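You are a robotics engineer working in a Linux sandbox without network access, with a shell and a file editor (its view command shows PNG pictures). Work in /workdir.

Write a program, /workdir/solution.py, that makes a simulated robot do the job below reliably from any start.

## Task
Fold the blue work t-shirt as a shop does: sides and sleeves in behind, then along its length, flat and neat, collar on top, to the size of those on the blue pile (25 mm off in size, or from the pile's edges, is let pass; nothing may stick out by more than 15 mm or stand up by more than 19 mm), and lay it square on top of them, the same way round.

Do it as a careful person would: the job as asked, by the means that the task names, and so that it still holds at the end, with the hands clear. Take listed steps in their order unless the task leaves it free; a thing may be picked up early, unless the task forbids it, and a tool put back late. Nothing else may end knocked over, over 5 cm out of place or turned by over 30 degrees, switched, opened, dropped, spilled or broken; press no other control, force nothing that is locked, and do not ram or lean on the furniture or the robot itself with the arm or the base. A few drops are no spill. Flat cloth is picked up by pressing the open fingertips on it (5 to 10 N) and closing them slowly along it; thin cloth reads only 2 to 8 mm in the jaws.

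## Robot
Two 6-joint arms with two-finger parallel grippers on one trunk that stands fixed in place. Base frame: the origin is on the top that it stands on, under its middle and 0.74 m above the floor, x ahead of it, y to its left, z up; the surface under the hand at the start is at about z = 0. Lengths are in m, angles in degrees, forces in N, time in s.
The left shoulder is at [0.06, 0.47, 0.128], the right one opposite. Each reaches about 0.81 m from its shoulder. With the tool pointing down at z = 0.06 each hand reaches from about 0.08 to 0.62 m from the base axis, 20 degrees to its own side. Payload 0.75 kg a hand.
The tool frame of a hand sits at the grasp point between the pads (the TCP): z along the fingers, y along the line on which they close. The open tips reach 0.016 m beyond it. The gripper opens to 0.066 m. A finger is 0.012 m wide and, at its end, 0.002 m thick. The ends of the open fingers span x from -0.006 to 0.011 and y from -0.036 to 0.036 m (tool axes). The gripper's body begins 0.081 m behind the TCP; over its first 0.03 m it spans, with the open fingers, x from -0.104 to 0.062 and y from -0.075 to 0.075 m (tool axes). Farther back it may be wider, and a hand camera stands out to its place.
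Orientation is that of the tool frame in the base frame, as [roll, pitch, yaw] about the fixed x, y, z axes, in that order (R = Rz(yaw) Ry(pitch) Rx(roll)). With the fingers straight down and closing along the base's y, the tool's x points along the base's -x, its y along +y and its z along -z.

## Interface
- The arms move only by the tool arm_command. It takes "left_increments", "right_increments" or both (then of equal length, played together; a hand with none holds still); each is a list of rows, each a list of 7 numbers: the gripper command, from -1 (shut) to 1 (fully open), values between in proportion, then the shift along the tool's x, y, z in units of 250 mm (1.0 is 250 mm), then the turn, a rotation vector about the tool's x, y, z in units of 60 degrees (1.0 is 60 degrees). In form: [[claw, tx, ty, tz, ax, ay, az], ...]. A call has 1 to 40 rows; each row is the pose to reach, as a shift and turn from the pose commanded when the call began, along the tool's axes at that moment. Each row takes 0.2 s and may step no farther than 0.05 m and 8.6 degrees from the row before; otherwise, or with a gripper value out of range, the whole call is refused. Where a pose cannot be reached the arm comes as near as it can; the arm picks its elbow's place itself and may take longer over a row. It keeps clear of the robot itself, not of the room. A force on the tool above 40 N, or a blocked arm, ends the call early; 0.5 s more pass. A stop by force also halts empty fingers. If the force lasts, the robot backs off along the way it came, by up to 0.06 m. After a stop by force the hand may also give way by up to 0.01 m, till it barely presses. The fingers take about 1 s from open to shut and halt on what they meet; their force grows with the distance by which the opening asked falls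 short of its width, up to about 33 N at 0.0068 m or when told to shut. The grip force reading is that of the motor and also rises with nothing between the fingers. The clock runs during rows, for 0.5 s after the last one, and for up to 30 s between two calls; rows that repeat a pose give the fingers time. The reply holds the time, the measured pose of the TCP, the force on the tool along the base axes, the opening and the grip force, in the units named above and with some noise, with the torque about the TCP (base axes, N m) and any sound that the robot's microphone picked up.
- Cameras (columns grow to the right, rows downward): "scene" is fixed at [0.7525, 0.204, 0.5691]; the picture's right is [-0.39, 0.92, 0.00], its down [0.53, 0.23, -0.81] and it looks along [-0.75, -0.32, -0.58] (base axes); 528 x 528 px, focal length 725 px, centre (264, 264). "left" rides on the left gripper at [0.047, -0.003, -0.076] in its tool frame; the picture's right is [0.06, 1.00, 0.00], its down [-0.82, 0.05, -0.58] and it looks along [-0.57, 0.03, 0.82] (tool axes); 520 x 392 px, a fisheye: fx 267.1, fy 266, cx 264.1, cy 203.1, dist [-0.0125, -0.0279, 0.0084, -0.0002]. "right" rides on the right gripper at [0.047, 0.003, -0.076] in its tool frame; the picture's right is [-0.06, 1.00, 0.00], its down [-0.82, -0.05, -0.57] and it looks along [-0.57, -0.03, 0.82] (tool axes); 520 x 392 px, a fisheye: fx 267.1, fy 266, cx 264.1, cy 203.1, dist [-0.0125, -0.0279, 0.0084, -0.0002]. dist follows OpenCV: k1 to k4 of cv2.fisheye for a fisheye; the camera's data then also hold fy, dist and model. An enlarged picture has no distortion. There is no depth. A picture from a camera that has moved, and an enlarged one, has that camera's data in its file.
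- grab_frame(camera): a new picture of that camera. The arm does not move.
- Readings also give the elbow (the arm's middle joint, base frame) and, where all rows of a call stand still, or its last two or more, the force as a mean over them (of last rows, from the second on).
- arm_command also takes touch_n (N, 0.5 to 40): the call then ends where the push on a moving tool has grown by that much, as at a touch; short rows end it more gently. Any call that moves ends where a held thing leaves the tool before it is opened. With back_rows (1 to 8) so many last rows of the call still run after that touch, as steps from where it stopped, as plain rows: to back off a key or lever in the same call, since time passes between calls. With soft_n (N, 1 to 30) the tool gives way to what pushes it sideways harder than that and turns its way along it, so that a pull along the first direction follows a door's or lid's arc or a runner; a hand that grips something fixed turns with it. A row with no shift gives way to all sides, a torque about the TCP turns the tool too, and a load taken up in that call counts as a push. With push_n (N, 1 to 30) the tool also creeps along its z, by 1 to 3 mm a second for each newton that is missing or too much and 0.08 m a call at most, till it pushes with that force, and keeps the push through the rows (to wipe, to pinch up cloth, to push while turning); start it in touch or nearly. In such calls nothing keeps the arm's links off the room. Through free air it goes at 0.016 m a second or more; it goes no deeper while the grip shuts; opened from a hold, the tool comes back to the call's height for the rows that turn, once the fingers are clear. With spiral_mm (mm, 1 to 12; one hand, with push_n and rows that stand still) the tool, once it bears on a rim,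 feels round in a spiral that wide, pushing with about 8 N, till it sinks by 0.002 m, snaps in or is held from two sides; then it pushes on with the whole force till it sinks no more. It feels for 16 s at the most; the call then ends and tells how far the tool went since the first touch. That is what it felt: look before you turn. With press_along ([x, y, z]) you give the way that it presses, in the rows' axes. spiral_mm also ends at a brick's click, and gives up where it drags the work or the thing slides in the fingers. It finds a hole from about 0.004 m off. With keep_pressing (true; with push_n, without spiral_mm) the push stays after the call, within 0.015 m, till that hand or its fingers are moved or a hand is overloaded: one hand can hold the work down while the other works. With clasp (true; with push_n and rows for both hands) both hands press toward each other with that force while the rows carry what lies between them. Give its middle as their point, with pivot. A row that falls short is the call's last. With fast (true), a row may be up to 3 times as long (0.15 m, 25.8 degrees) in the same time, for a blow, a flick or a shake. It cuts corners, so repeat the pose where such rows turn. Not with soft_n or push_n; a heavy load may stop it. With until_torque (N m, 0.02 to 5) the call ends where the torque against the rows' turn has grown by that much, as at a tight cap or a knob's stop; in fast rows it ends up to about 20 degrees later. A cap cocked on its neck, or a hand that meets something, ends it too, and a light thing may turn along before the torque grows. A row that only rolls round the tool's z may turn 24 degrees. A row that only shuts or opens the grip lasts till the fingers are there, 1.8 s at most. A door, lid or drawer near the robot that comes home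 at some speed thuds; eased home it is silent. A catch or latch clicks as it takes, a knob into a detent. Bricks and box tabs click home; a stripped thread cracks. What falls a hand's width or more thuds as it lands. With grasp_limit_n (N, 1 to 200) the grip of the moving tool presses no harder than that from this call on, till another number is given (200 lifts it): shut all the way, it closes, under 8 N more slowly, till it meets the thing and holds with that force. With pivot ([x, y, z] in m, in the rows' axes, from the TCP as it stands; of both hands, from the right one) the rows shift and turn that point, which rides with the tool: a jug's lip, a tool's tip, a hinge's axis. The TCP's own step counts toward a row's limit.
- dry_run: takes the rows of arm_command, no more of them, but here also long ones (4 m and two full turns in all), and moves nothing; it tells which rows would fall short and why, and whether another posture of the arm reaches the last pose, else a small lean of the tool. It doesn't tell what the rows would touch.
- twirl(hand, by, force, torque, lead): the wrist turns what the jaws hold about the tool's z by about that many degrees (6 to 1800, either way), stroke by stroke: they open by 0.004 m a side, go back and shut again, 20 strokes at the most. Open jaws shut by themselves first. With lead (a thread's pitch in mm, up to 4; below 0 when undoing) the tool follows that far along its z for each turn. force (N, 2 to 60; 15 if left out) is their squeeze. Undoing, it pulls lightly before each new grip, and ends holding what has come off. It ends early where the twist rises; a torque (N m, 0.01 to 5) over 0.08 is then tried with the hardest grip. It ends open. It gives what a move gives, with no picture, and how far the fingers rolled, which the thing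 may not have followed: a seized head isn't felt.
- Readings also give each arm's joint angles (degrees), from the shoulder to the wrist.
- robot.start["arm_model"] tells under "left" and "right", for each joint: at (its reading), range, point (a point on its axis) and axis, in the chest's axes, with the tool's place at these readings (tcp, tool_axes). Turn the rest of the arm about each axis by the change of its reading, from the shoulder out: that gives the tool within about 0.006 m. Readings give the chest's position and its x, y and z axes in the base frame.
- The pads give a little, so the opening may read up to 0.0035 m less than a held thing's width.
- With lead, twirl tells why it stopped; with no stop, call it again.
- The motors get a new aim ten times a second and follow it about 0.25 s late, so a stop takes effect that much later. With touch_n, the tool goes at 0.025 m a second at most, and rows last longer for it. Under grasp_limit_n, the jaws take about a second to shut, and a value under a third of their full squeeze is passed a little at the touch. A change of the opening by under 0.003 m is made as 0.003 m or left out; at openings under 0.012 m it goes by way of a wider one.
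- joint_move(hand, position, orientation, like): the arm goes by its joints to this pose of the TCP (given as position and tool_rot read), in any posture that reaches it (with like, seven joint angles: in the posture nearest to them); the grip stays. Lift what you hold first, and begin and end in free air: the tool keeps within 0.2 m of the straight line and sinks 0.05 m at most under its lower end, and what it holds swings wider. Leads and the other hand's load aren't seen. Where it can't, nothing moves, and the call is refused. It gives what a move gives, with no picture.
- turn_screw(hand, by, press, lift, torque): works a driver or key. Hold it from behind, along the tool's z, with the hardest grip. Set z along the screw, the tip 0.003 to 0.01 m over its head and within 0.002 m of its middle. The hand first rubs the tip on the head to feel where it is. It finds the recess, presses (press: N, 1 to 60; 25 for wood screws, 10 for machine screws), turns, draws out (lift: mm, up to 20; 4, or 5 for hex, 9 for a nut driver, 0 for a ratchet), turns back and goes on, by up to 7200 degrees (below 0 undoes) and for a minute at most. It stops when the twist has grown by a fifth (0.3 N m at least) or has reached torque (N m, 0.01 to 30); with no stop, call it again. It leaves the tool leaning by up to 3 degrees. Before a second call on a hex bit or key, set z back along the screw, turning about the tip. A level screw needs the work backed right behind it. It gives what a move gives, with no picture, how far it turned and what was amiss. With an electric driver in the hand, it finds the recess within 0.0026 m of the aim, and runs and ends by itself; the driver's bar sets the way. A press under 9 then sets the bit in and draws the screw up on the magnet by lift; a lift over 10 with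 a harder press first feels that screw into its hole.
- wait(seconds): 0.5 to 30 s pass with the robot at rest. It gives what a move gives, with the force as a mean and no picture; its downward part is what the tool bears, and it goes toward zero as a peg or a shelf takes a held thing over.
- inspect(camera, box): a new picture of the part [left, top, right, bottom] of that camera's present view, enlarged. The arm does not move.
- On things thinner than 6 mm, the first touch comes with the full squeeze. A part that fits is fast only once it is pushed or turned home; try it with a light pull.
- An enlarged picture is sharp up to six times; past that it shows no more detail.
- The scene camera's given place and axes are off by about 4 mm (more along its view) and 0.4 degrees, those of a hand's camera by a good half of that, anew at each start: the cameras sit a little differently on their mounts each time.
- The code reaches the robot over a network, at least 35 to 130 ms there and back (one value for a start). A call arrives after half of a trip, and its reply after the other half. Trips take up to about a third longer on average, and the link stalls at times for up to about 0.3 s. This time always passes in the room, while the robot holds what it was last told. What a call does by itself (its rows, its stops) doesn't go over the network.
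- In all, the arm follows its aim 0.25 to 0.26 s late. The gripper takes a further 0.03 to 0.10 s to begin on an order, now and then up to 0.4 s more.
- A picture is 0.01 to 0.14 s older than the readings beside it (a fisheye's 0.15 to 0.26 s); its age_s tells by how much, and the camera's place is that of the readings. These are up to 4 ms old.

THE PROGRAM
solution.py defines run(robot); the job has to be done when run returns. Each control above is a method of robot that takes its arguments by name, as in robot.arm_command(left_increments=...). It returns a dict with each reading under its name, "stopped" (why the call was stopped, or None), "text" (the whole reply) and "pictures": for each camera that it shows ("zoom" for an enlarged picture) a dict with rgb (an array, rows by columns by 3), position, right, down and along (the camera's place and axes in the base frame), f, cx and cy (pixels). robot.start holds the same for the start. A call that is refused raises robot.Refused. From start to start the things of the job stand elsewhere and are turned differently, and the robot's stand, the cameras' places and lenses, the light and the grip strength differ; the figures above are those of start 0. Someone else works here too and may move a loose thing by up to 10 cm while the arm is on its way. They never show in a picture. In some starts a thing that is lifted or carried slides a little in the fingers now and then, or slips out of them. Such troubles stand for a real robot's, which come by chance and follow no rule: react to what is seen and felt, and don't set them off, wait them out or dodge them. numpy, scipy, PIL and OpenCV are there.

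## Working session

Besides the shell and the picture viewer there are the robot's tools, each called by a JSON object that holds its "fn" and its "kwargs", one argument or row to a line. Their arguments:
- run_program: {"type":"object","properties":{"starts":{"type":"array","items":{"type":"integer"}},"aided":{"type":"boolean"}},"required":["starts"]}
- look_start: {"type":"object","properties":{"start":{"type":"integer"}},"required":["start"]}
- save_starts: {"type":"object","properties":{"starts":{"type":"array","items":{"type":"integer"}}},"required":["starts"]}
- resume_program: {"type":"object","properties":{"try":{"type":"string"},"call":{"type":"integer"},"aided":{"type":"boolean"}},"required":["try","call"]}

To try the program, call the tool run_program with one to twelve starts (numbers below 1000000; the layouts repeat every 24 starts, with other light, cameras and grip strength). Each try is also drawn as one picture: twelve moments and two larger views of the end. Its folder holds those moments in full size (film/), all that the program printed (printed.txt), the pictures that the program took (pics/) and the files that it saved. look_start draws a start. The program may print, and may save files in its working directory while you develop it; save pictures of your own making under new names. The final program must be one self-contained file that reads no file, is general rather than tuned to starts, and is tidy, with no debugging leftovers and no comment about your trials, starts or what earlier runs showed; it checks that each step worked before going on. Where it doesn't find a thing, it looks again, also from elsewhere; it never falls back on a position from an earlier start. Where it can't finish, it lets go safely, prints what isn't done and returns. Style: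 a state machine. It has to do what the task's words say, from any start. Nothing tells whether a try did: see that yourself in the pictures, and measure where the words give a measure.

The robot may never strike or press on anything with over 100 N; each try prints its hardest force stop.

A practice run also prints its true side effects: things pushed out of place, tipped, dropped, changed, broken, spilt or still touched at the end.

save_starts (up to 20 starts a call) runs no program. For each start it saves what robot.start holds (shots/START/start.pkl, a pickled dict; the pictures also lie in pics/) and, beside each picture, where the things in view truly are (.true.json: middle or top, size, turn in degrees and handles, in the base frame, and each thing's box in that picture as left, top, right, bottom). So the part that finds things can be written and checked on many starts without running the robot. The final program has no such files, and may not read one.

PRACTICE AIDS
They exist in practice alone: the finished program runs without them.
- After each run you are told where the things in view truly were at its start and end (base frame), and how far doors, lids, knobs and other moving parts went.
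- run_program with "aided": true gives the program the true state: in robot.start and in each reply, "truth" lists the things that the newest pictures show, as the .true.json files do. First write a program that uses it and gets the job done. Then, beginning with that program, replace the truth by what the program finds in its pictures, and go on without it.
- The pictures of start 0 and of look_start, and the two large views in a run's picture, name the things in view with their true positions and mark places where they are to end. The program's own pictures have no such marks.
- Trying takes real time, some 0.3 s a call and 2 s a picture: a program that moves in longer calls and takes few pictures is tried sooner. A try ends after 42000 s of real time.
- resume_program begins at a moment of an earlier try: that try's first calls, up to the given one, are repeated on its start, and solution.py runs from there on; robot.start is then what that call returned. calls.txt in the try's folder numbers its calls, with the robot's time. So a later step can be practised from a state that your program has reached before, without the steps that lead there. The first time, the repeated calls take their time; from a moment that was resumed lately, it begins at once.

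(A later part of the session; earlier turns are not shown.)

```bash
cd /workdir && cat dev/motion.py
```

```text
from find import *


# ------------------------------------------------------------------ motion

def claw_for(opening):
    return float(np.clip(opening / 0.033 - 1, -1, 1))


class Push:
    """One push on a long side that takes a flat box toward a goal: the place on it and where the box ends."""

    GYRATION, BALANCE, LONGEST = 0.03, -0.011, 0.3

    def __init__(self, box, goal, keep_from, share):
        self.box = box
        error = box.own(goal.centre)
        self.inward = inward = np.array([0.0, 1.0 if error[1] > 0 else -1.0])
        tangent = np.array([-inward[1], 0.0])
        slant = np.clip(wrap(heading(error) - heading(inward)), -25, 25)
        way = direction(heading(inward) + slant)
        length = np.clip(error @ way, 0.025, self.LONGEST * share)
        depth, room = box.width / 2, (box.length / 2 - 0.055) * min(1, 2 * share)
        offsets = np.linspace(-room, room, 41)
        contacts = offsets[:, None] * tangent - (depth + 0.008) * inward + [self.BALANCE, 0]
        arms = -(offsets + depth * np.tan(np.radians(slant))) * np.cos(np.radians(slant))
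        turns = np.degrees(arms * length / self.GYRATION)
        turns[turns * slant > 0] *= np.interp(abs(slant), (12, 20), (1, 1.6))  # it turns readily into a slanted push
        cramped = np.linalg.norm(box.centre + contacts @ box.axes().T - keep_from, axis=1) < 0.23
        best = (np.abs(turns - wrap(goal.heading - box.heading)) + 100 * cramped).argmin()
        self.slip = np.array([length * np.clip(0.5 * way[0] - 0.06, -0.14, 0.1), 0])
        self.contact = contacts[best] - self.slip / 2
        self.end = box.moved(box.point(*(way * length)), box.heading + turns[best])

    def path(self, clear=0.0, sag=0.0):
        """Places and headings of the finger tips from just outside the box on; they slip along it as they go."""
        return [(at(box.point(*(self.contact + beside)), z), box.heading + heading(self.inward))
                for box, beside, z in ((self.box, -clear * self.inward, 0.011), (self.box, 0, 0.012),
                                       (self.end, self.slip + 0.01 * self.inward, 0.012 + sag))]


class Hands:
    """Moves the hands through true poses, and takes their pictures."""

    STEP, TURN = 0.048, 8.4
    PARKED = np.array([0.32, 0.42, 0.3])

    def __init__(self, robot):
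        self.robot, self.reading = robot, robot.start
        self.arm = {hand: Arm(hand, robot.start) for hand in HANDS}
        self.aim = {hand: self._read(hand) for hand in HANDS}
        for hand, (place, axes) in self.aim.items():
            if np.abs(axes - tool(0)).max() < 0.025:  # a hand that is told to point down sags a little
                self.aim[hand] = place, tool(0)
        self.claw = {hand: claw_for(self.opening(hand)) for hand in HANDS}

    def _read(self, hand):
        turn = Rotation.from_euler("xyz", self.reading[hand + "_tool_rot"], degrees=True)
        return np.array(self.reading[hand + "_position"]), turn.as_matrix()

    def pose(self, hand):
        arm = self.arm[hand]
        return arm.corrected(arm.joints(self.reading), *self._read(hand))

    def tip(self, hand):
        place, axes = self.pose(hand)
        return place + tip_offset(axes)

    def yaw(self, hand):
        return heading(self.pose(hand)[1][:, 1]) - 90

    def lag(self, hand):
        """How far the tool rests from its command."""
        return self._read(hand)[0] - self.aim[hand][0]

    def opening(self, hand):
        return self.reading[hand + "_gripper_width"]

    def look(self, hand):
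        reply = self.robot.grab_frame(camera=hand)
        return View(self.arm[hand], reply["pictures"][hand], self.reading)

    def move(self, *stops, step=STEP, rest=0, openings=None):
        """Each stop maps hands to (place of the tips, axes). Returns why it ended early, or None."""
        for hand, opening in (openings or {}).items():
            self.claw[hand] = claw_for(opening)
        hands = [hand for hand in HANDS if any(hand in stop for stop in stops)]
        here, rows = {hand: self.aim[hand] for hand in hands}, []
        for stop in stops:
            there = dict(here)
            for hand, (tip, axes) in stop.items():
                there[hand] = self.arm[hand].motor_pose(tip - tip_offset(axes), axes)
            for row in self._between(here, there, step):
                row = {hand: self.arm[hand].within_reach(*row[hand]) for hand in hands}
                rows += self._straight(here, row, step)
                here = row
        return self._play(rows + [here] * rest)

    def grip(self, openings):
        for hand, opening in openings.items():
            self.claw[hand] = claw_for(opening)
        return self._play([{hand: self.aim[hand] for hand in openings}])

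    def holds(self, hand):
        return self.claw[hand] < -0.95 and self.opening(hand) > 0.0012

    def free(self):
        return [hand for hand in HANDS if not self.holds(hand)]

    def parked(self, hand):
        return self.PARKED * [1, -self.arm[hand].sign, 1], tool(0)

    def park(self, *hands):
        self.move({hand: self.parked(hand) for hand in hands})

    def make_way(self, hand, places):
        """Parks the other hand if it is free and near any of the places."""
        other = LEFT if hand == RIGHT else RIGHT
        apart = min(self.arm[hand].sign * (self.tip(other)[1] - place[1]) for place in places)
        if apart < 0.3 and not self.holds(other):
            self.park(other)

    def rise(self, *hands, by):
        self.move({hand: self.arm[hand].reaching(self.tip(hand) + [0, 0, by], self.yaw(hand)) for hand in hands})

    def let_go(self):
        """Lowers what the hands hold, opens them and lifts them clear."""
        def at_height(z, hands):
            return {hand: self.arm[hand].leaning_out(at(self.tip(hand), z), self.pose(hand)[1]) for hand in hands}

        holding = [hand for hand in HANDS if self.holds(hand)]
        if holding:
            self.move(at_height(0.14, holding), step=0.03)
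            self.grip(dict.fromkeys(holding, OPEN))
        self.move(at_height(0.25, HANDS))

    def hover(self, spots, floor, opening, come_in=0.11):
        """Brings the tips over their spots, each (xy, axes); returns how far they rest from there."""
        self.move(*({hand: self.arm[hand].leaning_out(at(xy, floor + height), axes)
                     for hand, (xy, axes) in spots.items()} for height in (come_in, 0.07)),
                  {hand: (at(xy, floor + 0.025), axes) for hand, (xy, axes) in spots.items()},
                  openings=dict.fromkeys(spots, opening))
        return {hand: self.tip(hand) - at(xy, floor + 0.025) for hand, (xy, _) in spots.items()}

    def give(self, hand, xy, force):
        """How far below a surface the tips must be sent to press on it with a force."""
        return force * max(self.arm[hand].radius(xy) ** 2 / 350, 0.0003) - 0.002

    def pinch(self, grips, floor=0.0, opening=0.045, force=8, firm=0):
        """Presses the open tips on the cloth and shuts them; returns the poses that just bring them there."""
        off = self.hover(grips, floor, opening)
        note(self, "hover")
        asked = dict.fromkeys(grips, force)
        for _ in range(4):
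            stopped = self.move({hand: (at(xy, floor - self.give(hand, xy, asked[hand])) - off[hand], axes)
                                 for hand, (xy, axes) in grips.items()}, step=0.02)
            missing = {hand: max(firm - self.reading[hand + "_wrist_force"][2], 0) for hand in grips}
            if stopped or not firm or max(missing.values()) < 1.5:
                break
            asked = {hand: asked[hand] + min(missing[hand], 12) for hand in grips}
        self.grip(dict.fromkeys(grips, 0))
        return {hand: (at(xy, self.tip(hand)[2]) - off[hand], axes) for hand, (xy, axes) in grips.items()}

    def lifts(self, stop, least=0.0012, **how):
        """Lifts what was just pinched; if a hand has too little of it, all is set down again."""
        down = {hand: (self.tip(hand) + [0, 0, 0.012], self.pose(hand)[1]) for hand in stop}
        if min(map(self.opening, stop)) > least:
            if not self.move(stop, **how) and min(map(self.opening, stop)) > least:
                return True
            self.move(down, step=0.025)
        return False

    def release(self, *hands):
        self.grip(dict.fromkeys(hands, 0.046))
        self.rise(*hands, by=0.15)

    def take_ridge(self, pressed, thin):
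        """Lets the ridge of lifted cloth stand, with the layers that have risen into it, and takes all of it.

        The ridge is lower at the hands that hold only a thin part of it.
        """
        def over(height, more=0.0):
            return {hand: self.arm[hand].leaning_out(tip + [0, 0, height + more * (hand not in thin)], axes)
                    for hand, (tip, axes) in pressed.items()}

        self.move(over(0.085), over(0.028), step=0.015)
        self.grip(dict.fromkeys(pressed, 0.06))
        note(self, "ridge")
        self.move(over(0.003, 0.008), step=0.012)
        self.grip(dict.fromkeys(pressed, 0))
        note(self, "regrip")

    def carry(self, *stops, **how):
        stopped = self.move(*stops, **how)
        if stopped:
            raise Failed(f"a hand did not get where it was sent ({stopped})")
        if not all(self.holds(hand) for hand in stops[0]):
            raise Failed("the shirt slipped from a hand")

    def slide(self, hand, start, end):
        """Presses on cloth and slides it over the table."""
        axes = self.arm[hand].reaching(at(max(start, end, key=self.arm[hand].radius), 0), spare=26)[1]
        off = self.hover({hand: (start, axes)}, 0.006, 0.04)[hand]
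        self.move(*({hand: (at(xy, 0.006 - self.give(hand, xy, 5)) - off, axes)} for xy in (start, end)), step=0.02)
        self.move({hand: (at(end, 0.07), axes)})
        self.rise(hand, by=0.18)

    def push(self, box, goal, clear, escort=lambda box: {}):
        """Pushes a box low on its side with open finger tips; `escort` moves the other hand along with it."""
        for share in (1.0, 0.8, 0.6, 0.4, 0.25):
            push = Push(box, goal, self.arm[LEFT].shoulder[:2], share)
            near_wall = push.inward[1] < 0 and push.path(clear)[0][0][1] > self.arm[LEFT].shoulder[1] - 0.05
            sag = 0.007 if push.inward[1] > 0 else np.interp(push.end.centre[1], (0.0, 0.15), (-0.002, 0.003))
            ways = {hand: [self.arm[hand].reaching(tip, yaw, yaw, 0 if near_wall else 22)
                           for tip, yaw in push.path(clear, sag)] for hand in self.free()}
            room = {hand: min(self.arm[hand].room(tip + [0, 0, up] - tip_offset(axes), axes)
                              for tip, axes in way for up in (0, 0.04)) for hand, way in ways.items()}
            hand = max(room, key=room.get)
            if room[hand] > 12 and (share < 0.5 or abs(push.end.heading - goal.heading) < 4):
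                break
        way = ways[hand]
        self.make_way(hand, [tip for tip, _ in way])
        off = self.hover({hand: (way[0][0][:2], way[0][1])}, way[0][0][2], OPEN, 0.14)[hand]
        note(self, "hover")
        stopped = self.move(*({hand: (tip - off, axes), **escort(where)}
                              for (tip, axes), where in zip(way, (box, box, push.end))), step=0.018, rest=1)
        tip, axes = self.tip(hand), self.pose(hand)[1]
        back = tip[:2] - clear * direction(push.path()[-1][1])
        self.move(*({hand: self.arm[hand].leaning_out(at(back, z), axes)} for z in (0.02, 0.09, 0.16)))
        return box.moved(box.centre + (tip - way[1][0])[:2], box.heading) if stopped else push.end

    def stroke(self, strokes, floor, force=8):
        """Presses the tips down and draws them along; a stroke is two sets of spots, each (xy, axes)."""
        off = self.hover(strokes[0][0], floor + 0.02, 0.034)

        def stop(spots, pressed):
            return {hand: (at(xy, floor + (-self.give(hand, xy, force) if pressed else 0.04)) - off[hand], axes)
                    for hand, (xy, axes) in spots.items()}

        self.move(*(stop(spots, pressed) for start, end in strokes for spots, pressed in
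                    ((start, False), (start, True), (start, True), (end, True), (end, True), (end, False))))

    def _between(self, here, there, step):
        """Rows along straight lines; a wide swing of a joint goes by way of its middle."""
        joints = {hand: (self.arm[hand].inverse(*here[hand]), self.arm[hand].inverse(*there[hand])) for hand in here}
        if any(np.abs(a - b).max() > 130 or np.trace(here[hand][1].T @ there[hand][1]) < -0.3
               for hand, (a, b) in joints.items()):
            half = {hand: ((here[hand][0] + there[hand][0]) / 2, self.arm[hand].forward((a + b) / 2)[1])
                    for hand, (a, b) in joints.items()}
            return self._straight(here, half, step) + self._straight(half, there, step)
        return self._straight(here, there, step)

    def _straight(self, here, there, step):
        shift = {hand: there[hand][0] - here[hand][0] for hand in here}
        turn = {hand: Rotation.from_matrix(here[hand][1].T @ there[hand][1]).as_rotvec() for hand in here}
        count = int(max(max(norm(shift[hand]) / step, np.degrees(norm(turn[hand])) / self.TURN) for hand in here)) + 1
        return [{hand: (here[hand][0] + shift[hand] * part,
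                        here[hand][1] @ Rotation.from_rotvec(turn[hand] * part).as_matrix()) for hand in here}
                for part in np.arange(1, count + 1) / count]

    def _play(self, rows):
        """Sends rows; after one that falls short it goes on from where the hands are."""
        detours = 0
        while rows:
            self._send(rows[:40])
            hands = list(rows[0])
            short = "out of reach" in self.reading["text"] and any(norm(self.lag(hand)) > 0.025 for hand in hands)
            if not short and not self.reading["stopped"]:
                rows = rows[40:]
                continue
            here = {hand: self._read(hand) for hand in hands}
            self.aim.update(here)
            done = np.argmin([sum(norm(row[hand][0] - here[hand][0]) for hand in hands) for row in rows])
            rows, detours = rows[done + 2:], detours + 1
            if self.reading["stopped"] or not rows or detours > 4:
                return self.reading["stopped"] or "out of reach"
            rows = self._straight(here, rows[0], self.STEP) + rows[1:]
        return None

    def _send(self, rows):
        increments = {}
        for hand in rows[0]:
            place, axes = self.aim[hand]
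            increments[hand + "_increments"] = [
                [self.claw[hand], *(axes.T @ (row[hand][0] - place) / 0.25).tolist(),
                 *(Rotation.from_matrix(axes.T @ row[hand][1]).as_rotvec(degrees=True) / 60).tolist()]
                for row in rows]
        self.reading = self.robot.arm_command(**increments)
        self.aim.update(rows[-1])
```

```bash
cd /workdir && sed -n 1,330p dev/job.py
```

```text
from motion import *


# ----------------------------------------------------------------- looking

def area(x_range, y_range):
    return Grid(x_range, y_range, 0.025).xy.reshape(-1, 2)


def around(points, margin):
    return area(*zip(np.min(points, 0) - margin, np.max(points, 0) + margin))


class Scout:
    """Looks at parts of the table with the hand cameras."""

    SURVEY = ((0.27, 0.38, 0.33, 20, 0), (0.38, 0.22, 0.27, 75, 0), (0.24, 0.20, 0.32, -15, 0),
              (0.26, 0.22, 0.18, -50, 24), (0.42, 0.18, 0.20, -125, 0), (0.32, 0.23, 0.40, -100, 0),
              (0.44, 0.40, 0.26, -85, 0), (0.48, 0.40, 0.17, -150, 0), (0.32, 0.40, 0.40, -55, 0),
              (0.46, 0.40, 0.24, 100, 0))

    def __init__(self, hands):
        self.hands = hands
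        self.y_range = -0.45, 0.45

    def survey(self, higher):
        """Views of the whole table from many postures of both arms."""
        views = []
        for x, y, z, yaw, lean in self.SURVEY:
            self.hands.move({hand: arm.reaching((x, -arm.sign * y, z + higher), -arm.sign * yaw, least=lean)
                             for hand, arm in self.hands.arm.items()}, rest=1, openings=dict.fromkeys(HANDS, OPEN))
            views += [self.hands.look(hand) for hand in HANDS]
        return views

    def scan(self, points, height):
        """Views that show the points from nearly above, taken with the free hands side by side."""
        stands = [(hand, at(xy, height), yaw) for hand in self.hands.free() for arm in [self.hands.arm[hand]]
                  for xy in Grid((0.22, 0.53), (-0.6, 0.61), 0.06).xy.reshape(-1, 2) for yaw in (-90, -45, 0, 45, 90)
                  if self.y_range[0] < xy[1] < self.y_range[1] and xy[1] * arm.sign < 0.1 and arm.radius(xy) > 0.25
                  and arm.room(at(xy, height + 0.016), tool(yaw)) > 11]
        shown = np.array([self._shows(tip, yaw, points) for _, tip, yaw in stands])
        views, unseen = [], shown.any(0)
        while True:
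            stop = {hand: (self.hands.tip(hand), None) for hand in HANDS if self.hands.holds(hand)}
            seconds = np.array([2 + max(norm(tip - self.hands.tip(hand)) / 0.24,
                                        abs(yaw - heading(-self.hands.pose(hand)[1][:, 0])) / 42)
                                for hand, tip, yaw in stands])
            looking = {}
            while len(stop) < len(HANDS):
                gain = (shown & unseen).sum(1) * [self._fits(hand, tip, stop) for hand, tip, _ in stands]
                best = int((gain / seconds).argmax())
                if gain[best] <= 0.03 * len(points):
                    break
                hand, tip, yaw = stands[best]
                stop[hand] = looking[hand] = tip, tool(yaw)
                unseen &= ~shown[best]
            if not looking:
                return views
            aside = {hand: self.hands.parked(hand) for hand in HANDS
                     if hand not in stop and not self._fits(hand, self.hands.tip(hand), stop)}
            self.hands.move({**looking, **aside}, rest=1, openings=dict.fromkeys(looking, OPEN))
            views += [self.hands.look(hand) for hand in looking]

    def _fits(self, hand, tip, others):
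        return hand not in others and all(self.hands.arm[hand].sign * (place[1] - tip[1]) > 0.29
                                          for place, _ in others.values())

    @staticmethod
    def _shows(tip, yaw, points):
        """The points that lie in the band beneath the camera or in the gap between the fingers."""
        ahead, aside = ((points - tip[:2] + 0.047 * direction(yaw)) @ rot_z(yaw)[:2, :2]).T / (tip[2] + 0.08)
        return (ahead > -0.07) & ((ahead < 0.42) & (np.abs(aside) < 0.85) | (ahead < 0.8) & (np.abs(aside) < 0.22))

    def find(self, what, finder, points):
        """Runs a finder on views of the points; looks again from other heights and more widely."""
        for height, margin in ((0.29, 0), (0.33, 0.08), (0.22, 0.2)):
            found = finder(self.scan(around(points, margin) if margin else points, height))
            if found is not None:
                return found
        raise Failed(f"{what} was not found")


# --------------------------------------------------------------------- job

class Job:
    """The state machine. Each state does one step, checks it and returns the next state."""

    # Where the pile stands during the work, and where the strip lies: the shirt with its sides folded in.
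    WORK_X, WORK_Y = (0.355, 0.375), 0.122
    STRIP_NEAR_X, STRIP_HEM_Y = 0.18, 0.205
    # The hands hold the cross fold this far from its middle, and lean by this much more to keep the sides in.
    HALF_GRIP, TWIST = 0.065, 9
    ELBOW_ROOM = 0.049  # a wall may stand beside the table
    # The hanging strip's way to the pile's collar end: x, y, z and the part of the quarter turn that is still to go.
    SWING = ((0.285, -0.03, 0.36, 0.8), (0.26, -0.01, 0.40, 0.64), (0.24, 0.0, 0.41, 0.44), (0.205, 0.02, 0.41, 0.22),
             (0.17, 0.05, 0.39, 0.0))

    def __init__(self, robot):
        self.hands = Hands(robot)
        self.arm = self.hands.arm
        self.scout = Scout(self.hands)
        self.pile = self.home = self.print_place = None
        self.shoulder = self.corner = self.heap = self.flat = self.strip = None
        self.corner_in_fingers = self.fold_in_fingers = 0.0
        self.retries = 0
        self.undone = ["folding the shirt and laying it on the pile"]

    def run(self):
        state, visits = self.survey, {}
        try:
            while state is not None:
                self.retries = visits[state] = visits.get(state, -1) + 1
                if self.retries > 3:
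                    raise Failed(f"the step '{state.__name__}' did not work")
                note(self, state.__name__)
                state = state()
        except (Failed, self.hands.robot.Refused) as failure:
            print("Stopped:", failure)
            self.hands.let_go()
        self.hands.park(*HANDS)
        print("Not done: " + "; ".join(self.undone) if self.undone else "Done.")

    # States

    def survey(self):
        views = []
        for higher in (0.0, 0.03):
            views += self.scout.survey(higher)
            balance_colours(views)
            if Calibration(list(self.arm.values()), views).solve() >= 80:
                break
        self.home = self.pile = discover_pile(Chart(views, ON_PILE))
        top = self.pile and measure_top(views, self.pile, ON_PILE)
        if top is None:
            return self.survey
        self.print_place = top[1]
        chart = Chart(views, ON_TABLE)
        table_end = right_end_of_table(chart)
        self.scout.y_range = table_end + 0.12, max(self.pile.centre[1] + 0.05, 0.45)
        if not self.read_heap(chart):
            self.scout.find("the shirt", lambda views: self.read_heap(Chart(views, ON_TABLE)),
                            area((0.15, 0.62), (table_end, self.pile.centre[1])))
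        note(self, "pile", vars(self.pile), table_end)
        return self.slide_heap if self.arm[LEFT].radius(self.corner) > 0.73 else self.pick_up

    def slide_heap(self):
        """The right hand slides the heap's broad end to where the left one can reach its corner."""
        way = unit(self.arm[LEFT].shoulder[:2] - self.corner)
        shift = way * (self.arm[LEFT].radius(self.corner) - 0.68)
        start = self.corner + 0.05 * unit(way + self.heap.inward(self.corner))
        self.hands.make_way(RIGHT, [start, start + shift])
        self.hands.slide(RIGHT, start, start + shift)
        self.find_ends(self.shoulder + shift / 4, self.corner + shift)
        return self.slide_heap if self.arm[LEFT].radius(self.corner) > 0.74 else self.pick_up

    def pick_up(self):
        """Takes the shirt by a shoulder and the hem corner below it, and rests that corner on the pile."""
        inward = self.heap.inward(self.shoulder)
        shoulder = self.shoulder + 0.012 * inward
        up_the_side = unit(self.heap.inward(self.corner) + 0.3 * unit(self.shoulder - self.corner))
        corner = self.corner + (0.021 + 0.008 * self.retries) * up_the_side
        grips = {LEFT: (corner, self.arm[LEFT].reaching(at(corner, 0), spare=26)[1]),
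                 RIGHT: (shoulder, self.arm[RIGHT].reaching(at(shoulder, 0), heading(-inward))[1])}
        self.hands.pinch(grips, opening=0.046)
        too_thick = self.hands.opening(LEFT) > 0.007 and self.retries < 2
        if too_thick or not self.hands.lifts(self.both(at(corner - [0.03, 0], 0.15), at(shoulder - [0.03, 0], 0.15))):
            self.hands.release(*HANDS)
            self.find_ends(self.shoulder, self.corner)
            return self.pick_up
        rest = self.resting_place(self.pile)
        self.hands.carry({LEFT: self.arm[LEFT].reaching(at(rest - [0, 0.14], 0.27)), **self.escort(self.pile)},
                         {LEFT: self.arm[LEFT].reaching(at(rest - [0, 0.06], PILE_HEIGHT + 0.06))},
                         {LEFT: self.arm[LEFT].reaching(at(rest, PILE_HEIGHT + 0.012))})
        self.hands.grip({LEFT: 0.04})
        self.hands.move({LEFT: self.arm[LEFT].reaching(at(rest + [0, 0.03], 0.14))})
        note(self, "rested")
        return self.fetch_pile

    def fetch_pile(self):
        """Pushes the pile, with the hem corner on it, to where both hands can reach over it."""
        self.undone.append("putting the pile back in its place")
        for _ in range(6):
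            self.find_pile()
            ahead = self.pile.centre[1] - self.WORK_Y
            if ahead < 0.02 and abs(self.pile.heading) < 8 or ahead < 0.005:
                return self.take_corner
            goal = np.clip(self.pile.centre[0], *self.WORK_X), min(self.WORK_Y, self.pile.centre[1] - 0.025)
            self.push_pile(self.pile.moved(goal, 0), 0.022, self.escort)
            if not self.hands.holds(RIGHT):
                raise Failed("the shoulder was lost from the hand")
        raise Failed("the pile could not be pushed within reach")

    def take_corner(self):
        """The left hand takes the hem corner from the pile again."""
        expected = self.resting_place(self.pile) + [0.01, 0]
        self.corner = self.scout.find("the hem corner", lambda views: corner_on_pile(views, self.pile, expected),
                                      around([expected], 0.085))
        self.corner_in_fingers = 0.019 + 0.01 * self.retries
        spot = self.corner - [0, self.corner_in_fingers]
        note(self, "spot", spot)
        self.hands.pinch({LEFT: (spot, self.arm[LEFT].reaching(at(spot, PILE_HEIGHT), spare=26)[1])},
                         floor=PILE_HEIGHT, opening=0.05)
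        if self.hands.lifts({LEFT: self.arm[LEFT].reaching(at(spot + [0, 0.01], 0.12))}, least=0.00165):
            return self.spread
        self.hands.release(LEFT)
        return self.take_corner

    def spread(self):
        """Hangs the shirt from the shoulder and the hem corner, and lays it face up across the pile."""
        hem_y = max(self.pile.centre[1] + 0.275, 0.4)
        top_y = hem_y - SHOULDER_TO_CORNER + self.corner_in_fingers - 0.014
        self.hands.carry(self.both((0.36, self.corner[1] + 0.03, 0.25), (0.4, top_y - 0.03, 0.45)),
                         self.both((0.45, hem_y, 0.57), (0.47, top_y, 0.55)),
                         self.both((0.55, hem_y, 0.56), (0.56, top_y, 0.52)), rest=2)
        note(self, "up")
        self.hands.carry(self.both((0.55, hem_y - 0.007, 0.487), (0.55, top_y, 0.435)),
                         self.both((0.225, hem_y - 0.01, 0.18), (0.26, top_y, 0.135)),
                         self.both((0.208, hem_y - 0.007, 0.1), (0.243, top_y, 0.07)), step=0.04)
        self.hands.grip(dict.fromkeys(HANDS, 0.046))
        self.hands.move(self.both((0.24, hem_y + 0.02, 0.19), (0.26, top_y - 0.02, 0.18)))
        self.find_flat(area((0.28, 0.62), (top_y - 0.13, hem_y + 0.07)))
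        return self.fold_sides

    def fold_sides(self):
        """Hangs the shirt along the far side's fold, then lays it back and forth so the near side goes under."""
        shoulder, hem = self.flat.fold_line(STRIP_WIDTH)
        down = unit(hem - shoulder)
        shoulder, hem, yaw = shoulder + 0.015 * down, hem - 0.015 * down, heading(down)
        note(self, "side", shoulder, hem)
        self.hands.pinch({LEFT: (hem, self.arm[LEFT].reaching(at(hem, 0), yaw - 180, yaw - 180, spare=26)[1]),
                          RIGHT: (shoulder, self.arm[RIGHT].reaching(at(shoulder, 0), yaw, yaw)[1])}, opening=0.045)
        span, width, near, hem_y = SHOULDER_TO_HEM - 0.024, STRIP_WIDTH, self.STRIP_NEAR_X, self.STRIP_HEM_Y

        def stop(x, z, left=(0.0, 0.0), slack=0.0, y=hem_y):
            return {LEFT: self.arm[LEFT].reaching((x + left[0], y - slack / 2, z + left[1]), -90),
                    RIGHT: self.arm[RIGHT].reaching((x, y - span + slack / 2, z), 90)}

        if not self.hands.lifts(stop(0.45, 0.13, slack=0.03, y=hem[1]), step=0.04):
            self.hands.release(*HANDS)
            self.find_flat(around([shoulder, hem], 0.14))
            return self.fold_sides
        self.hands.carry(stop(0.39, 0.35, slack=0.01, y=hem[1] - 0.02), stop(0.37, 0.53, y=hem[1] - 0.07),
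                         stop(0.37, 0.53), step=0.04, rest=2)
        note(self, "hang2")
        self.hands.carry(stop(0.37, 0.46, (0, 0.015)), stop(near, width + 0.016, (0.01, 0.013)), step=0.03, rest=2)
        note(self, "turn")
        far, on_pile = near + width + 0.001, (-0.005, PILE_HEIGHT)
        self.hands.carry(stop(near + 0.56 * width, 0.605 * width, (0, 0.025)), stop(far, 0.04, on_pile),
                         stop(far + 0.013, 0.014, on_pile, 0.025), step=0.03)
        self.hands.grip(dict.fromkeys(HANDS, 0.03))
        self.hands.move(stop(far + 0.025, 0.13, on_pile, 0.01))
        self.find_strip(area((0.15, 0.59), (hem_y - span - 0.08, self.pile.centre[1] + 0.19)))
        return self.take_fold

    def take_fold(self):
        """Pinches all layers of the strip near both ends of the fold across it."""
        middle, across = self.cross_fold()
        half = self.HALF_GRIP
        note(self, "strip", vars(self.strip), vars(self.pile), middle)
        grips = {hand: (tip[:2], axes) for hand, (tip, axes) in self.pair(middle, half, across, 0.0).items()}
        self.hands.move(self.pair(middle, half + 0.02, across, 0.16))
        pressed = self.hands.pinch(grips, floor=ON_TABLE, opening=OPEN, force=13, firm=21)
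        self.hands.carry(self.pair(middle, half, across, 0.07), step=0.02)
        note(self, "lifted")
        thin = [hand for hand in HANDS if self.hands.opening(hand) < 0.0048]
        if thin:
            self.hands.take_ridge(pressed, thin)
        self.fold_in_fingers = 0.04 if thin else 0.015
        return self.lay_on_pile

    def lay_on_pile(self):
        """Hangs the strip from the fold, turns it, and draws it onto the pile with the collar trailing."""
        middle, across = self.cross_fold()
        half = norm((self.hands.tip(LEFT) - self.hands.tip(RIGHT))[:2]) / 2 + 0.003
        line = self.pile.heading + 90

        def over_pile(before_fold, z, trail=0, aside=0.0):
            return self.pair(self.pile.point(self.pile.length / 2 - before_fold, aside), half, line,
                             PILE_HEIGHT + z, self.TWIST, trail)

        self.hands.carry(self.pair(middle, half - 0.0015, across, 0.15),
                         self.pair(middle + [-0.012, 0.01], half, across - 5, 0.27, self.TWIST / 2),
                         *(self.pair((x, y), half, line + (across - line) * left, z, self.TWIST)
                           for x, y, z, left in self.SWING),
                         over_pile(0.39, 0.33, 18, -0.03), over_pile(0.4, 0.313, 26), step=0.035, rest=2)
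        note(self, "hang3")
        self.hands.carry(over_pile(0.4, 0.282, 28), over_pile(0.37, 0.25, 28), over_pile(0.205, 0.13, 4), step=0.03)
        note(self, "mid")
        self.hands.carry(over_pile(self.fold_in_fingers + 0.018, 0.025), over_pile(self.fold_in_fingers, 0.012),
                         step=0.03, rest=1)
        note(self, "down")
        self.hands.grip(dict.fromkeys(HANDS, 0.024))
        self.hands.move(over_pile(-0.015, 0.03), over_pile(-0.022, 0.05), over_pile(0.0, 0.1), step=0.03)
        note(self, "laid")
        return self.smooth

    def smooth(self):
        """Presses the fold and the side edges flat, then strokes the front out from its middle."""
        def spots(along, left, right, twist=0):
            poses = self.pair(self.pile.point(along, (left + right) / 2), (left - right) / 2,
                              self.pile.heading + 90, 0.1, twist)
            return {hand: (tip[:2], axes) for hand, (tip, axes) in poses.items()}

        end, side = self.pile.length / 2 - 0.018, self.pile.width / 2 - 0.022
        pats = [spots(end, side, -side / 3), spots(end, side / 3, -side)]
        pats += [spots(end - back, side, -side) for back in (0.26, 0.17, 0.08)]
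        strokes = [[spots(end - back, half, -half, 4) for half in (0.068, 0.083)] for back in (0.09, 0.17, 0.25)]
        self.hands.stroke([(pat, pat) for pat in pats] + strokes, PILE_HEIGHT + 0.014)
        self.hands.move(self.pair(self.pile.centre, 0.18, 90, 0.25))
        note(self, "patted")
        return self.check_fold

    def check_fold(self):
        """Measures how far the shirt goes beyond the pile, and how far its print lies from the one beneath."""
        beyond, centre = self.scout.find("the folded shirt", lambda views: measure_top(views, self.pile, ON_SHIRT),
                                         around(self.pile.corners(), 0.04))
        along, aside = centre - self.print_place
        print(f"The shirt goes {beyond * 1000:.0f} mm beyond the pile; its print lies {along * 1000:.0f} mm along "
              f"and {aside * 1000:.0f} mm aside from the one beneath.")
        if max(beyond, abs(along), abs(aside)) > TOLERANCE:
            self.undone.insert(1, "getting the shirt square on the pile")
        del self.undone[0]
        return self.return_pile

    def return_pile(self):
        """Pushes the pile back to where it was."""
        steer = np.clip(heading(self.home.centre - self.pile.centre) - 88, -4, min(8, self.home.heading + 16))
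        goal = self.clear_of_foot(self.home.moved(self.home.centre, steer))
        for _ in range(7):
            self.push_pile(goal, 0.04)
```

```bash
cd /workdir && sed -n 331,700p dev/job.py
```

```text
            self.find_pile(ON_SHIRT)
            if norm(self.pile.centre - self.home.centre) < 0.033 and abs(self.pile.heading - self.home.heading) < 22:
                note(self, "end")
                self.undone.pop()
                return None
        raise Failed("the pile could not be pushed back to its place")

    # Poses of the hands

    def both(self, left, right):
        return {LEFT: self.arm[LEFT].reaching(left), RIGHT: self.arm[RIGHT].reaching(right)}

    def cross_fold(self):
        """The middle and the heading of the fold across the strip."""
        return self.strip.point(self.pile.length / 2 + 0.018, 0), self.strip.heading + 90

    def pair(self, middle, half, line, z, twist=0.0, trail=0.0):
        """Both hands on a fold, leaning away from each other; they roll about it by `trail`, or as reach takes."""
        rolls = [Rotation.from_rotvec(at(direction(line), 0) * roll, degrees=True).as_matrix()
                 for roll in sorted(range(-60 if middle[0] > 0.22 else -6, 61, 2), key=lambda roll: abs(roll - trail))]
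        poses = {}
        for hand, inward, tilt in ((LEFT, line - 180, 26), (RIGHT, line, 24)):
            arm, tip = self.arm[hand], at(middle - half * direction(inward), z)
            options = [roll @ tool(inward, tilt + twist, inward) for roll in rolls]
            options.sort(key=lambda axes: max(arm.elbow_out(tip, axes), self.ELBOW_ROOM))
            poses[hand] = arm.first_in_reach(tip, options, 8)
        return poses

    @staticmethod
    def resting_place(pile):
        return pile.point(-0.04, 0.01)

    def escort(self, pile):
        """Where the right hand holds the shoulder, with some slack, while the hem corner rests on the pile."""
        corner = self.resting_place(pile)
        y = np.clip(corner[1] - 0.48, -0.4, 0.09)
        rise = np.sqrt(max((SHOULDER_TO_CORNER - 0.07) ** 2 - (corner[1] - y) ** 2, 0.01))
        return {RIGHT: self.arm[RIGHT].reaching((0.35, y, PILE_HEIGHT + min(rise, 0.36)))}

    def clear_of_foot(self, box):
        """The box, moved ahead as far as it takes to stay off the left arm's foot."""
        def room(box):
            whole = box.length / 2 + 0.03, box.width / 2 + 0.01
            return norm(np.maximum(np.abs(box.own(self.arm[LEFT].shoulder[:2])) - whole, 0))

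        while room(box) < min(room(self.home) + 0.01, 0.11):
            box = box.moved(box.centre + [0.002, 0], box.heading)
        return box

    def push_pile(self, goal, *how):
        """One push toward a goal, on a way that keeps clear of the left arm's foot."""
        way = goal.centre - self.pile.centre
        way *= min(1, Push.LONGEST / norm(way))
        for part in (0.4, 0.6, 0.8, 1.0):
            passing = goal.moved(self.pile.centre + way * part, self.pile.heading * (1 - part) + goal.heading * part)
            way[0] += (self.clear_of_foot(passing).centre[0] - passing.centre[0]) / part
        note(self, "push", self.pile.centre, self.pile.heading, self.pile.centre + way, goal.heading)
        self.pile = self.hands.push(self.pile, goal.moved(self.pile.centre + way, goal.heading), *how)
        note(self, "plan", self.pile.centre, self.pile.heading)

    # Finding things again

    def read_heap(self, chart):
        self.heap = largest_cloth(chart, self.pile)
        ends = self.heap and ends_of_heap(self.heap)
        if ends:
            self.shoulder, self.corner = ends
        return ends

    def find_ends(self, shoulder, corner):
        def finder(views):
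            heap = largest_cloth(Chart(views, ON_TABLE), self.pile)
            ends = heap and [nearest_corner(heap, point, 0.06) for point in (shoulder, corner)]
            return (heap, *ends) if ends and all(end is not None for end in ends) else None

        points = around([shoulder, corner], 0.1)
        self.heap, self.shoulder, self.corner = self.scout.find("the shirt's shoulder or corner", finder, points)

    def find_flat(self, points):
        def finder(views):
            outline = largest_cloth(Chart(views, ON_TABLE))
            flat = outline and FlatShirt(outline)
            return flat if flat and flat.is_spread() else None

        self.flat = self.scout.find("a spread shirt", finder, points)

    def find_strip(self, points):
        def finder(views):
            strip = find_strip(Chart(views, ON_TABLE), self.pile)
            if strip is not None:
                whole = Box(strip.point((NECK_TO_CORNER - strip.length) / 2, 0), strip.heading, NECK_TO_CORNER,
                            strip.width)
                self.pile = track_box(Chart(views, ON_PILE), self.pile, whole) or self.pile
            return strip

        self.strip = self.scout.find("the shirt with its sides folded in", finder, points)
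        self.pile = self.pile.moved(self.pile.point(0, -0.004), self.pile.heading + 1.5)  # its top shirt, after pushes

    def find_pile(self, height=ON_PILE):
        ends = [self.pile.point(along, left) for along in np.linspace(0.4, 1.15, 5) * self.pile.length / 2
                for left in np.linspace(-1.15, 1.15, 7) * self.pile.width / 2]
        self.pile = self.scout.find("the pile", lambda views: track_box(Chart(views, height), self.pile),
                                    np.array(ends))


def run(robot):
    Job(robot).run()
```

```bash
cd /workdir && ls && ls -d */039* 2>/dev/null | head; cat dev/res.py; cat dev/table.py
```

```text
dev
pics
runs
shots
solution.py
start0
viz
runs/039_start700
runs/039_start701
runs/039_start702
runs/039_start703
runs/039_start704
runs/039_start705
runs/039_start706
runs/039_start707
runs/039_start708
runs/039_start709
"""python dev/res.py runs : key numbers"""
import sys,re; sys.path.insert(0,'/workdir/dev')
from data import *
def truth_at(run,tag):
    T={}
    for p in pics(run,tag,('scene',)+HANDS):
        for t in p.get('truth') or []: T['shirt' if 'neck' in t else ('top' if t['centre'][2]>.02 else 'low') if 'folded' in t['name'] else t['name']]=t
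    return T
def result(run,tags='patted,sweep'):
    V,T=views(run,tags)
    if not V or 'top' not in T: return ''
    B=Box(T['top']['centre'][:2],T['top']['yaw']-90,.372,.286); s=T['shirt']
    o=largest_cloth(Chart(V,.05)); P=B.own(o.cells); out=''
    for a in(-.11,-.05,.03,.13):
        k=abs(P[:,0]-a)<.004; out+=' %d|%d'%(P[k,1].min()*1e3,P[k,1].max()*1e3) if k.any() else ' -'
    f=lambda p:'(%d,%d)'%tuple(B.own(np.array(p[:2]))*1e3)
    return f"sides{out} len {P[:,0].min()*1e3:.0f}|{P[:,0].max()*1e3:.0f} N{f(s['neck'])} own {''.join(map(f,s['own_corners']))} quad {''.join(map(f,s['corners']))} top {s['top_z']}"
if __name__=='__main__':
  for run in runs(sys.argv[1]):
    L=open(run+'/log.txt').read(); print('==',name(run),*re.findall('variant (.*)',L),open(run+'/printed.txt').read().strip()[:80])
    w=[''.join(f'{h}{float(x)*1e3:.1f}' for h,x in re.findall(r'([LR])\[.*?\] F\[.*?\] w([\d.]+)',l) if float(x)<.012) for l in re.findall(r'\] (?:strip|lifted|ridge|regrip|layonpile|hang3) (.*)',L)]
    print('   pinch',*[x for x in w if x],'| strip',*re.findall(r"## strip .*?'width': ([\d.]+)",L),'| laid top',*re.findall(r'truth laid .* top ([\d.]+)',L))
    m=re.search(r'truth takefold own (.*) N (.*) open .* corners (.*)',L)
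    if m: print('   strip own',*['(%d,%d)'%(p[0]*1e3,p[1]*1e3) for p in eval(m[1])+[eval(m[2])]],'quad',*['(%d,%d)'%(p[0]*1e3,p[1]*1e3) for p in eval(m[3])])
    print('  ',result(run))
import sys,re; sys.path.insert(0,'/workdir/dev')
from data import *
def cuts(P,S):
    return np.array([(-P[k,1].min(),P[k,1].max()) if k.any() else (np.nan,np.nan) for a in S for k in [abs(P[:,0]-a)<.004]])*1e3
def row(run):
    f=run+'/row.pk'
    if os.path.exists(f): return pickle.load(open(f,'rb'))
    L=open(run+'/log.txt').read(); V,T=views(run,'patted,sweep')
    if not V or 'top' not in T: return None
    H=pickle.load(open(run+'/hist.pkl','rb')); arms=arms_of(run); r={'n':int(name(run))}
    def pose(q,h):
        a=arms[h]; p,A=a.corrected(a.joints(q),np.array(q[h+'_position']),Rotation.from_euler('xyz',q[h+'_tool_rot'],degrees=True).as_matrix()); return p+tip_offset(A),A
    B=Box(T['top']['centre'][:2],T['top']['yaw']-90,.372,.286); s=T['shirt']; P=B.own(largest_cloth(Chart(V,.05)).cells); N=B.own(np.array(s['neck'][:2]))*1e3
    r.update(R=-P[:,1].min()*1e3,L=P[:,1].max()*1e3,C=-P[:,0].min()*1e3,F=P[:,0].max()*1e3,top=s['top_z']*1e3,Nx=N[0],Ny=N[1],yaw=B.heading); r['W']=r['R']+r['L']
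    oc=B.own(np.array(s['own_corners'])[:,:2])*1e3; r['hem']=(454+oc[1,1]-oc[0,1])/2
    V,T=views(run,'turn'); s=T['shirt']; o=largest_cloth(Chart(V,.006)); N=np.array(s['neck'][:2]); P=np.c_[o.cells[:,1]-N[1],N[0]-o.cells[:,0]]; a=cuts(P,(.04,.08,.3))
    r.update(far=a[:2,0].mean(),near=a[:2,1].mean(),sw=a[:2].sum()/2,mw=float(re.search(r"## strip .*?'width': ([\d.]+)",L)[1])*1e3,regrip=int(' regrip' in L or ' ridge' in L))
    oc=np.array(s['own_corners'])*1e3; r['shem']=(454+oc[0,0]-oc[1,0])/2
    p=[q for n,t,q in H if t=='strip' and q['left_gripper_width']<.012][0]; g=[q for n,t,q in H if t=='layonpile'][-1]
    for tag,q in(('p',p),('g',g)):
        (l,A),(rr,Bx)=pose(q,LEFT),pose(q,RIGHT); u=unit(rr-l); r[tag+'half']=norm(l-rr)*500; up=np.array([0,0,1.])-u*u[2]
        r[tag+'tl']=np.degrees(np.arcsin(A[:,2]@u)); r[tag+'tr']=np.degrees(np.arcsin(-Bx[:,2]@u)); r[tag+'dz']=(l-rr)[2]*1e3; r[tag+'wl']=q['left_gripper_width']*1e3; r[tag+'wr']=q['right_gripper_width']*1e3
        if tag=='p':
            k=abs(o.cells[:,1]-l[1]+.01)<.004; r['il']=(l[0]-o.cells[k,0].min())*1e3; r['ir']=(o.cells[k,0].max()-rr[0])*1e3; r['skew']=(l-rr)[1]*1e3; r['len']=((l+rr)[1]/2-N[1])*1e3
    r['twl']=r['gtl']-r['ptl']; r['twr']=r['gtr']-r['ptr']; r['taut']=r['ghalf']-r['phalf']
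    q=[q for n,t,q in H if t=='hang2'][-1]; r['zl']=pose(q,LEFT)[0][2]*1e3; r['zr']=pose(q,RIGHT)[0][2]*1e3; r['xr']=pose(q,RIGHT)[0][0]*1e3; r['span']=norm(pose(q,LEFT)[0]-pose(q,RIGHT)[0])*1e3; r['w2l']=q['left_gripper_width']*1e3; r['w2r']=q['right_gripper_width']*1e3
    r['pw']=float(re.search(r"## pile .*?'width': ([\d.]+)",L)[1])*1e3; r['pl']=float(re.search(r"## pile .*?'length': ([\d.]+)",L)[1])*1e3
    pickle.dump(r,open(f,'wb')); return r
def table(keys): return [r for r in map(row,runs(keys)) if r]
def show(T,K):
    K=K.split(); print(*['%5s'%k for k in K])
    for r in T: print(*['%5.*f'%(k[1:2]=='w' and k[0] in 'pg' and len(k)==3 or k[:2]=='w2',r[k]) for k in K])
    print(*['%5.0f'%np.nanmean([r[k] for r in T]) for k in K]); print(*['%5.1f'%np.nanstd([r[k] for r in T]) for k in K])
def fit(T,y,X):
    X=X.split(); A=np.array([[eval(k,{},r) for k in X] for r in T]); m=A.mean(0); A=np.c_[A-m,np.ones(len(A))]; b=np.array([eval(y,{},r) for r in T]); c=np.linalg.lstsq(A,b,rcond=None)[0]; s=np.sqrt(((A@c-b)**2).sum()/(len(b)-len(c))); e=s*np.sqrt(np.diag(np.linalg.inv(A.T@A)))
    print(y,'= %.1f'%c[-1],*['%+.2f(%.2f)*(%s-%.1f)'%x for x in zip(c,e,X,m)],'| s %.1f of %.1f'%(s,b.std()))
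```

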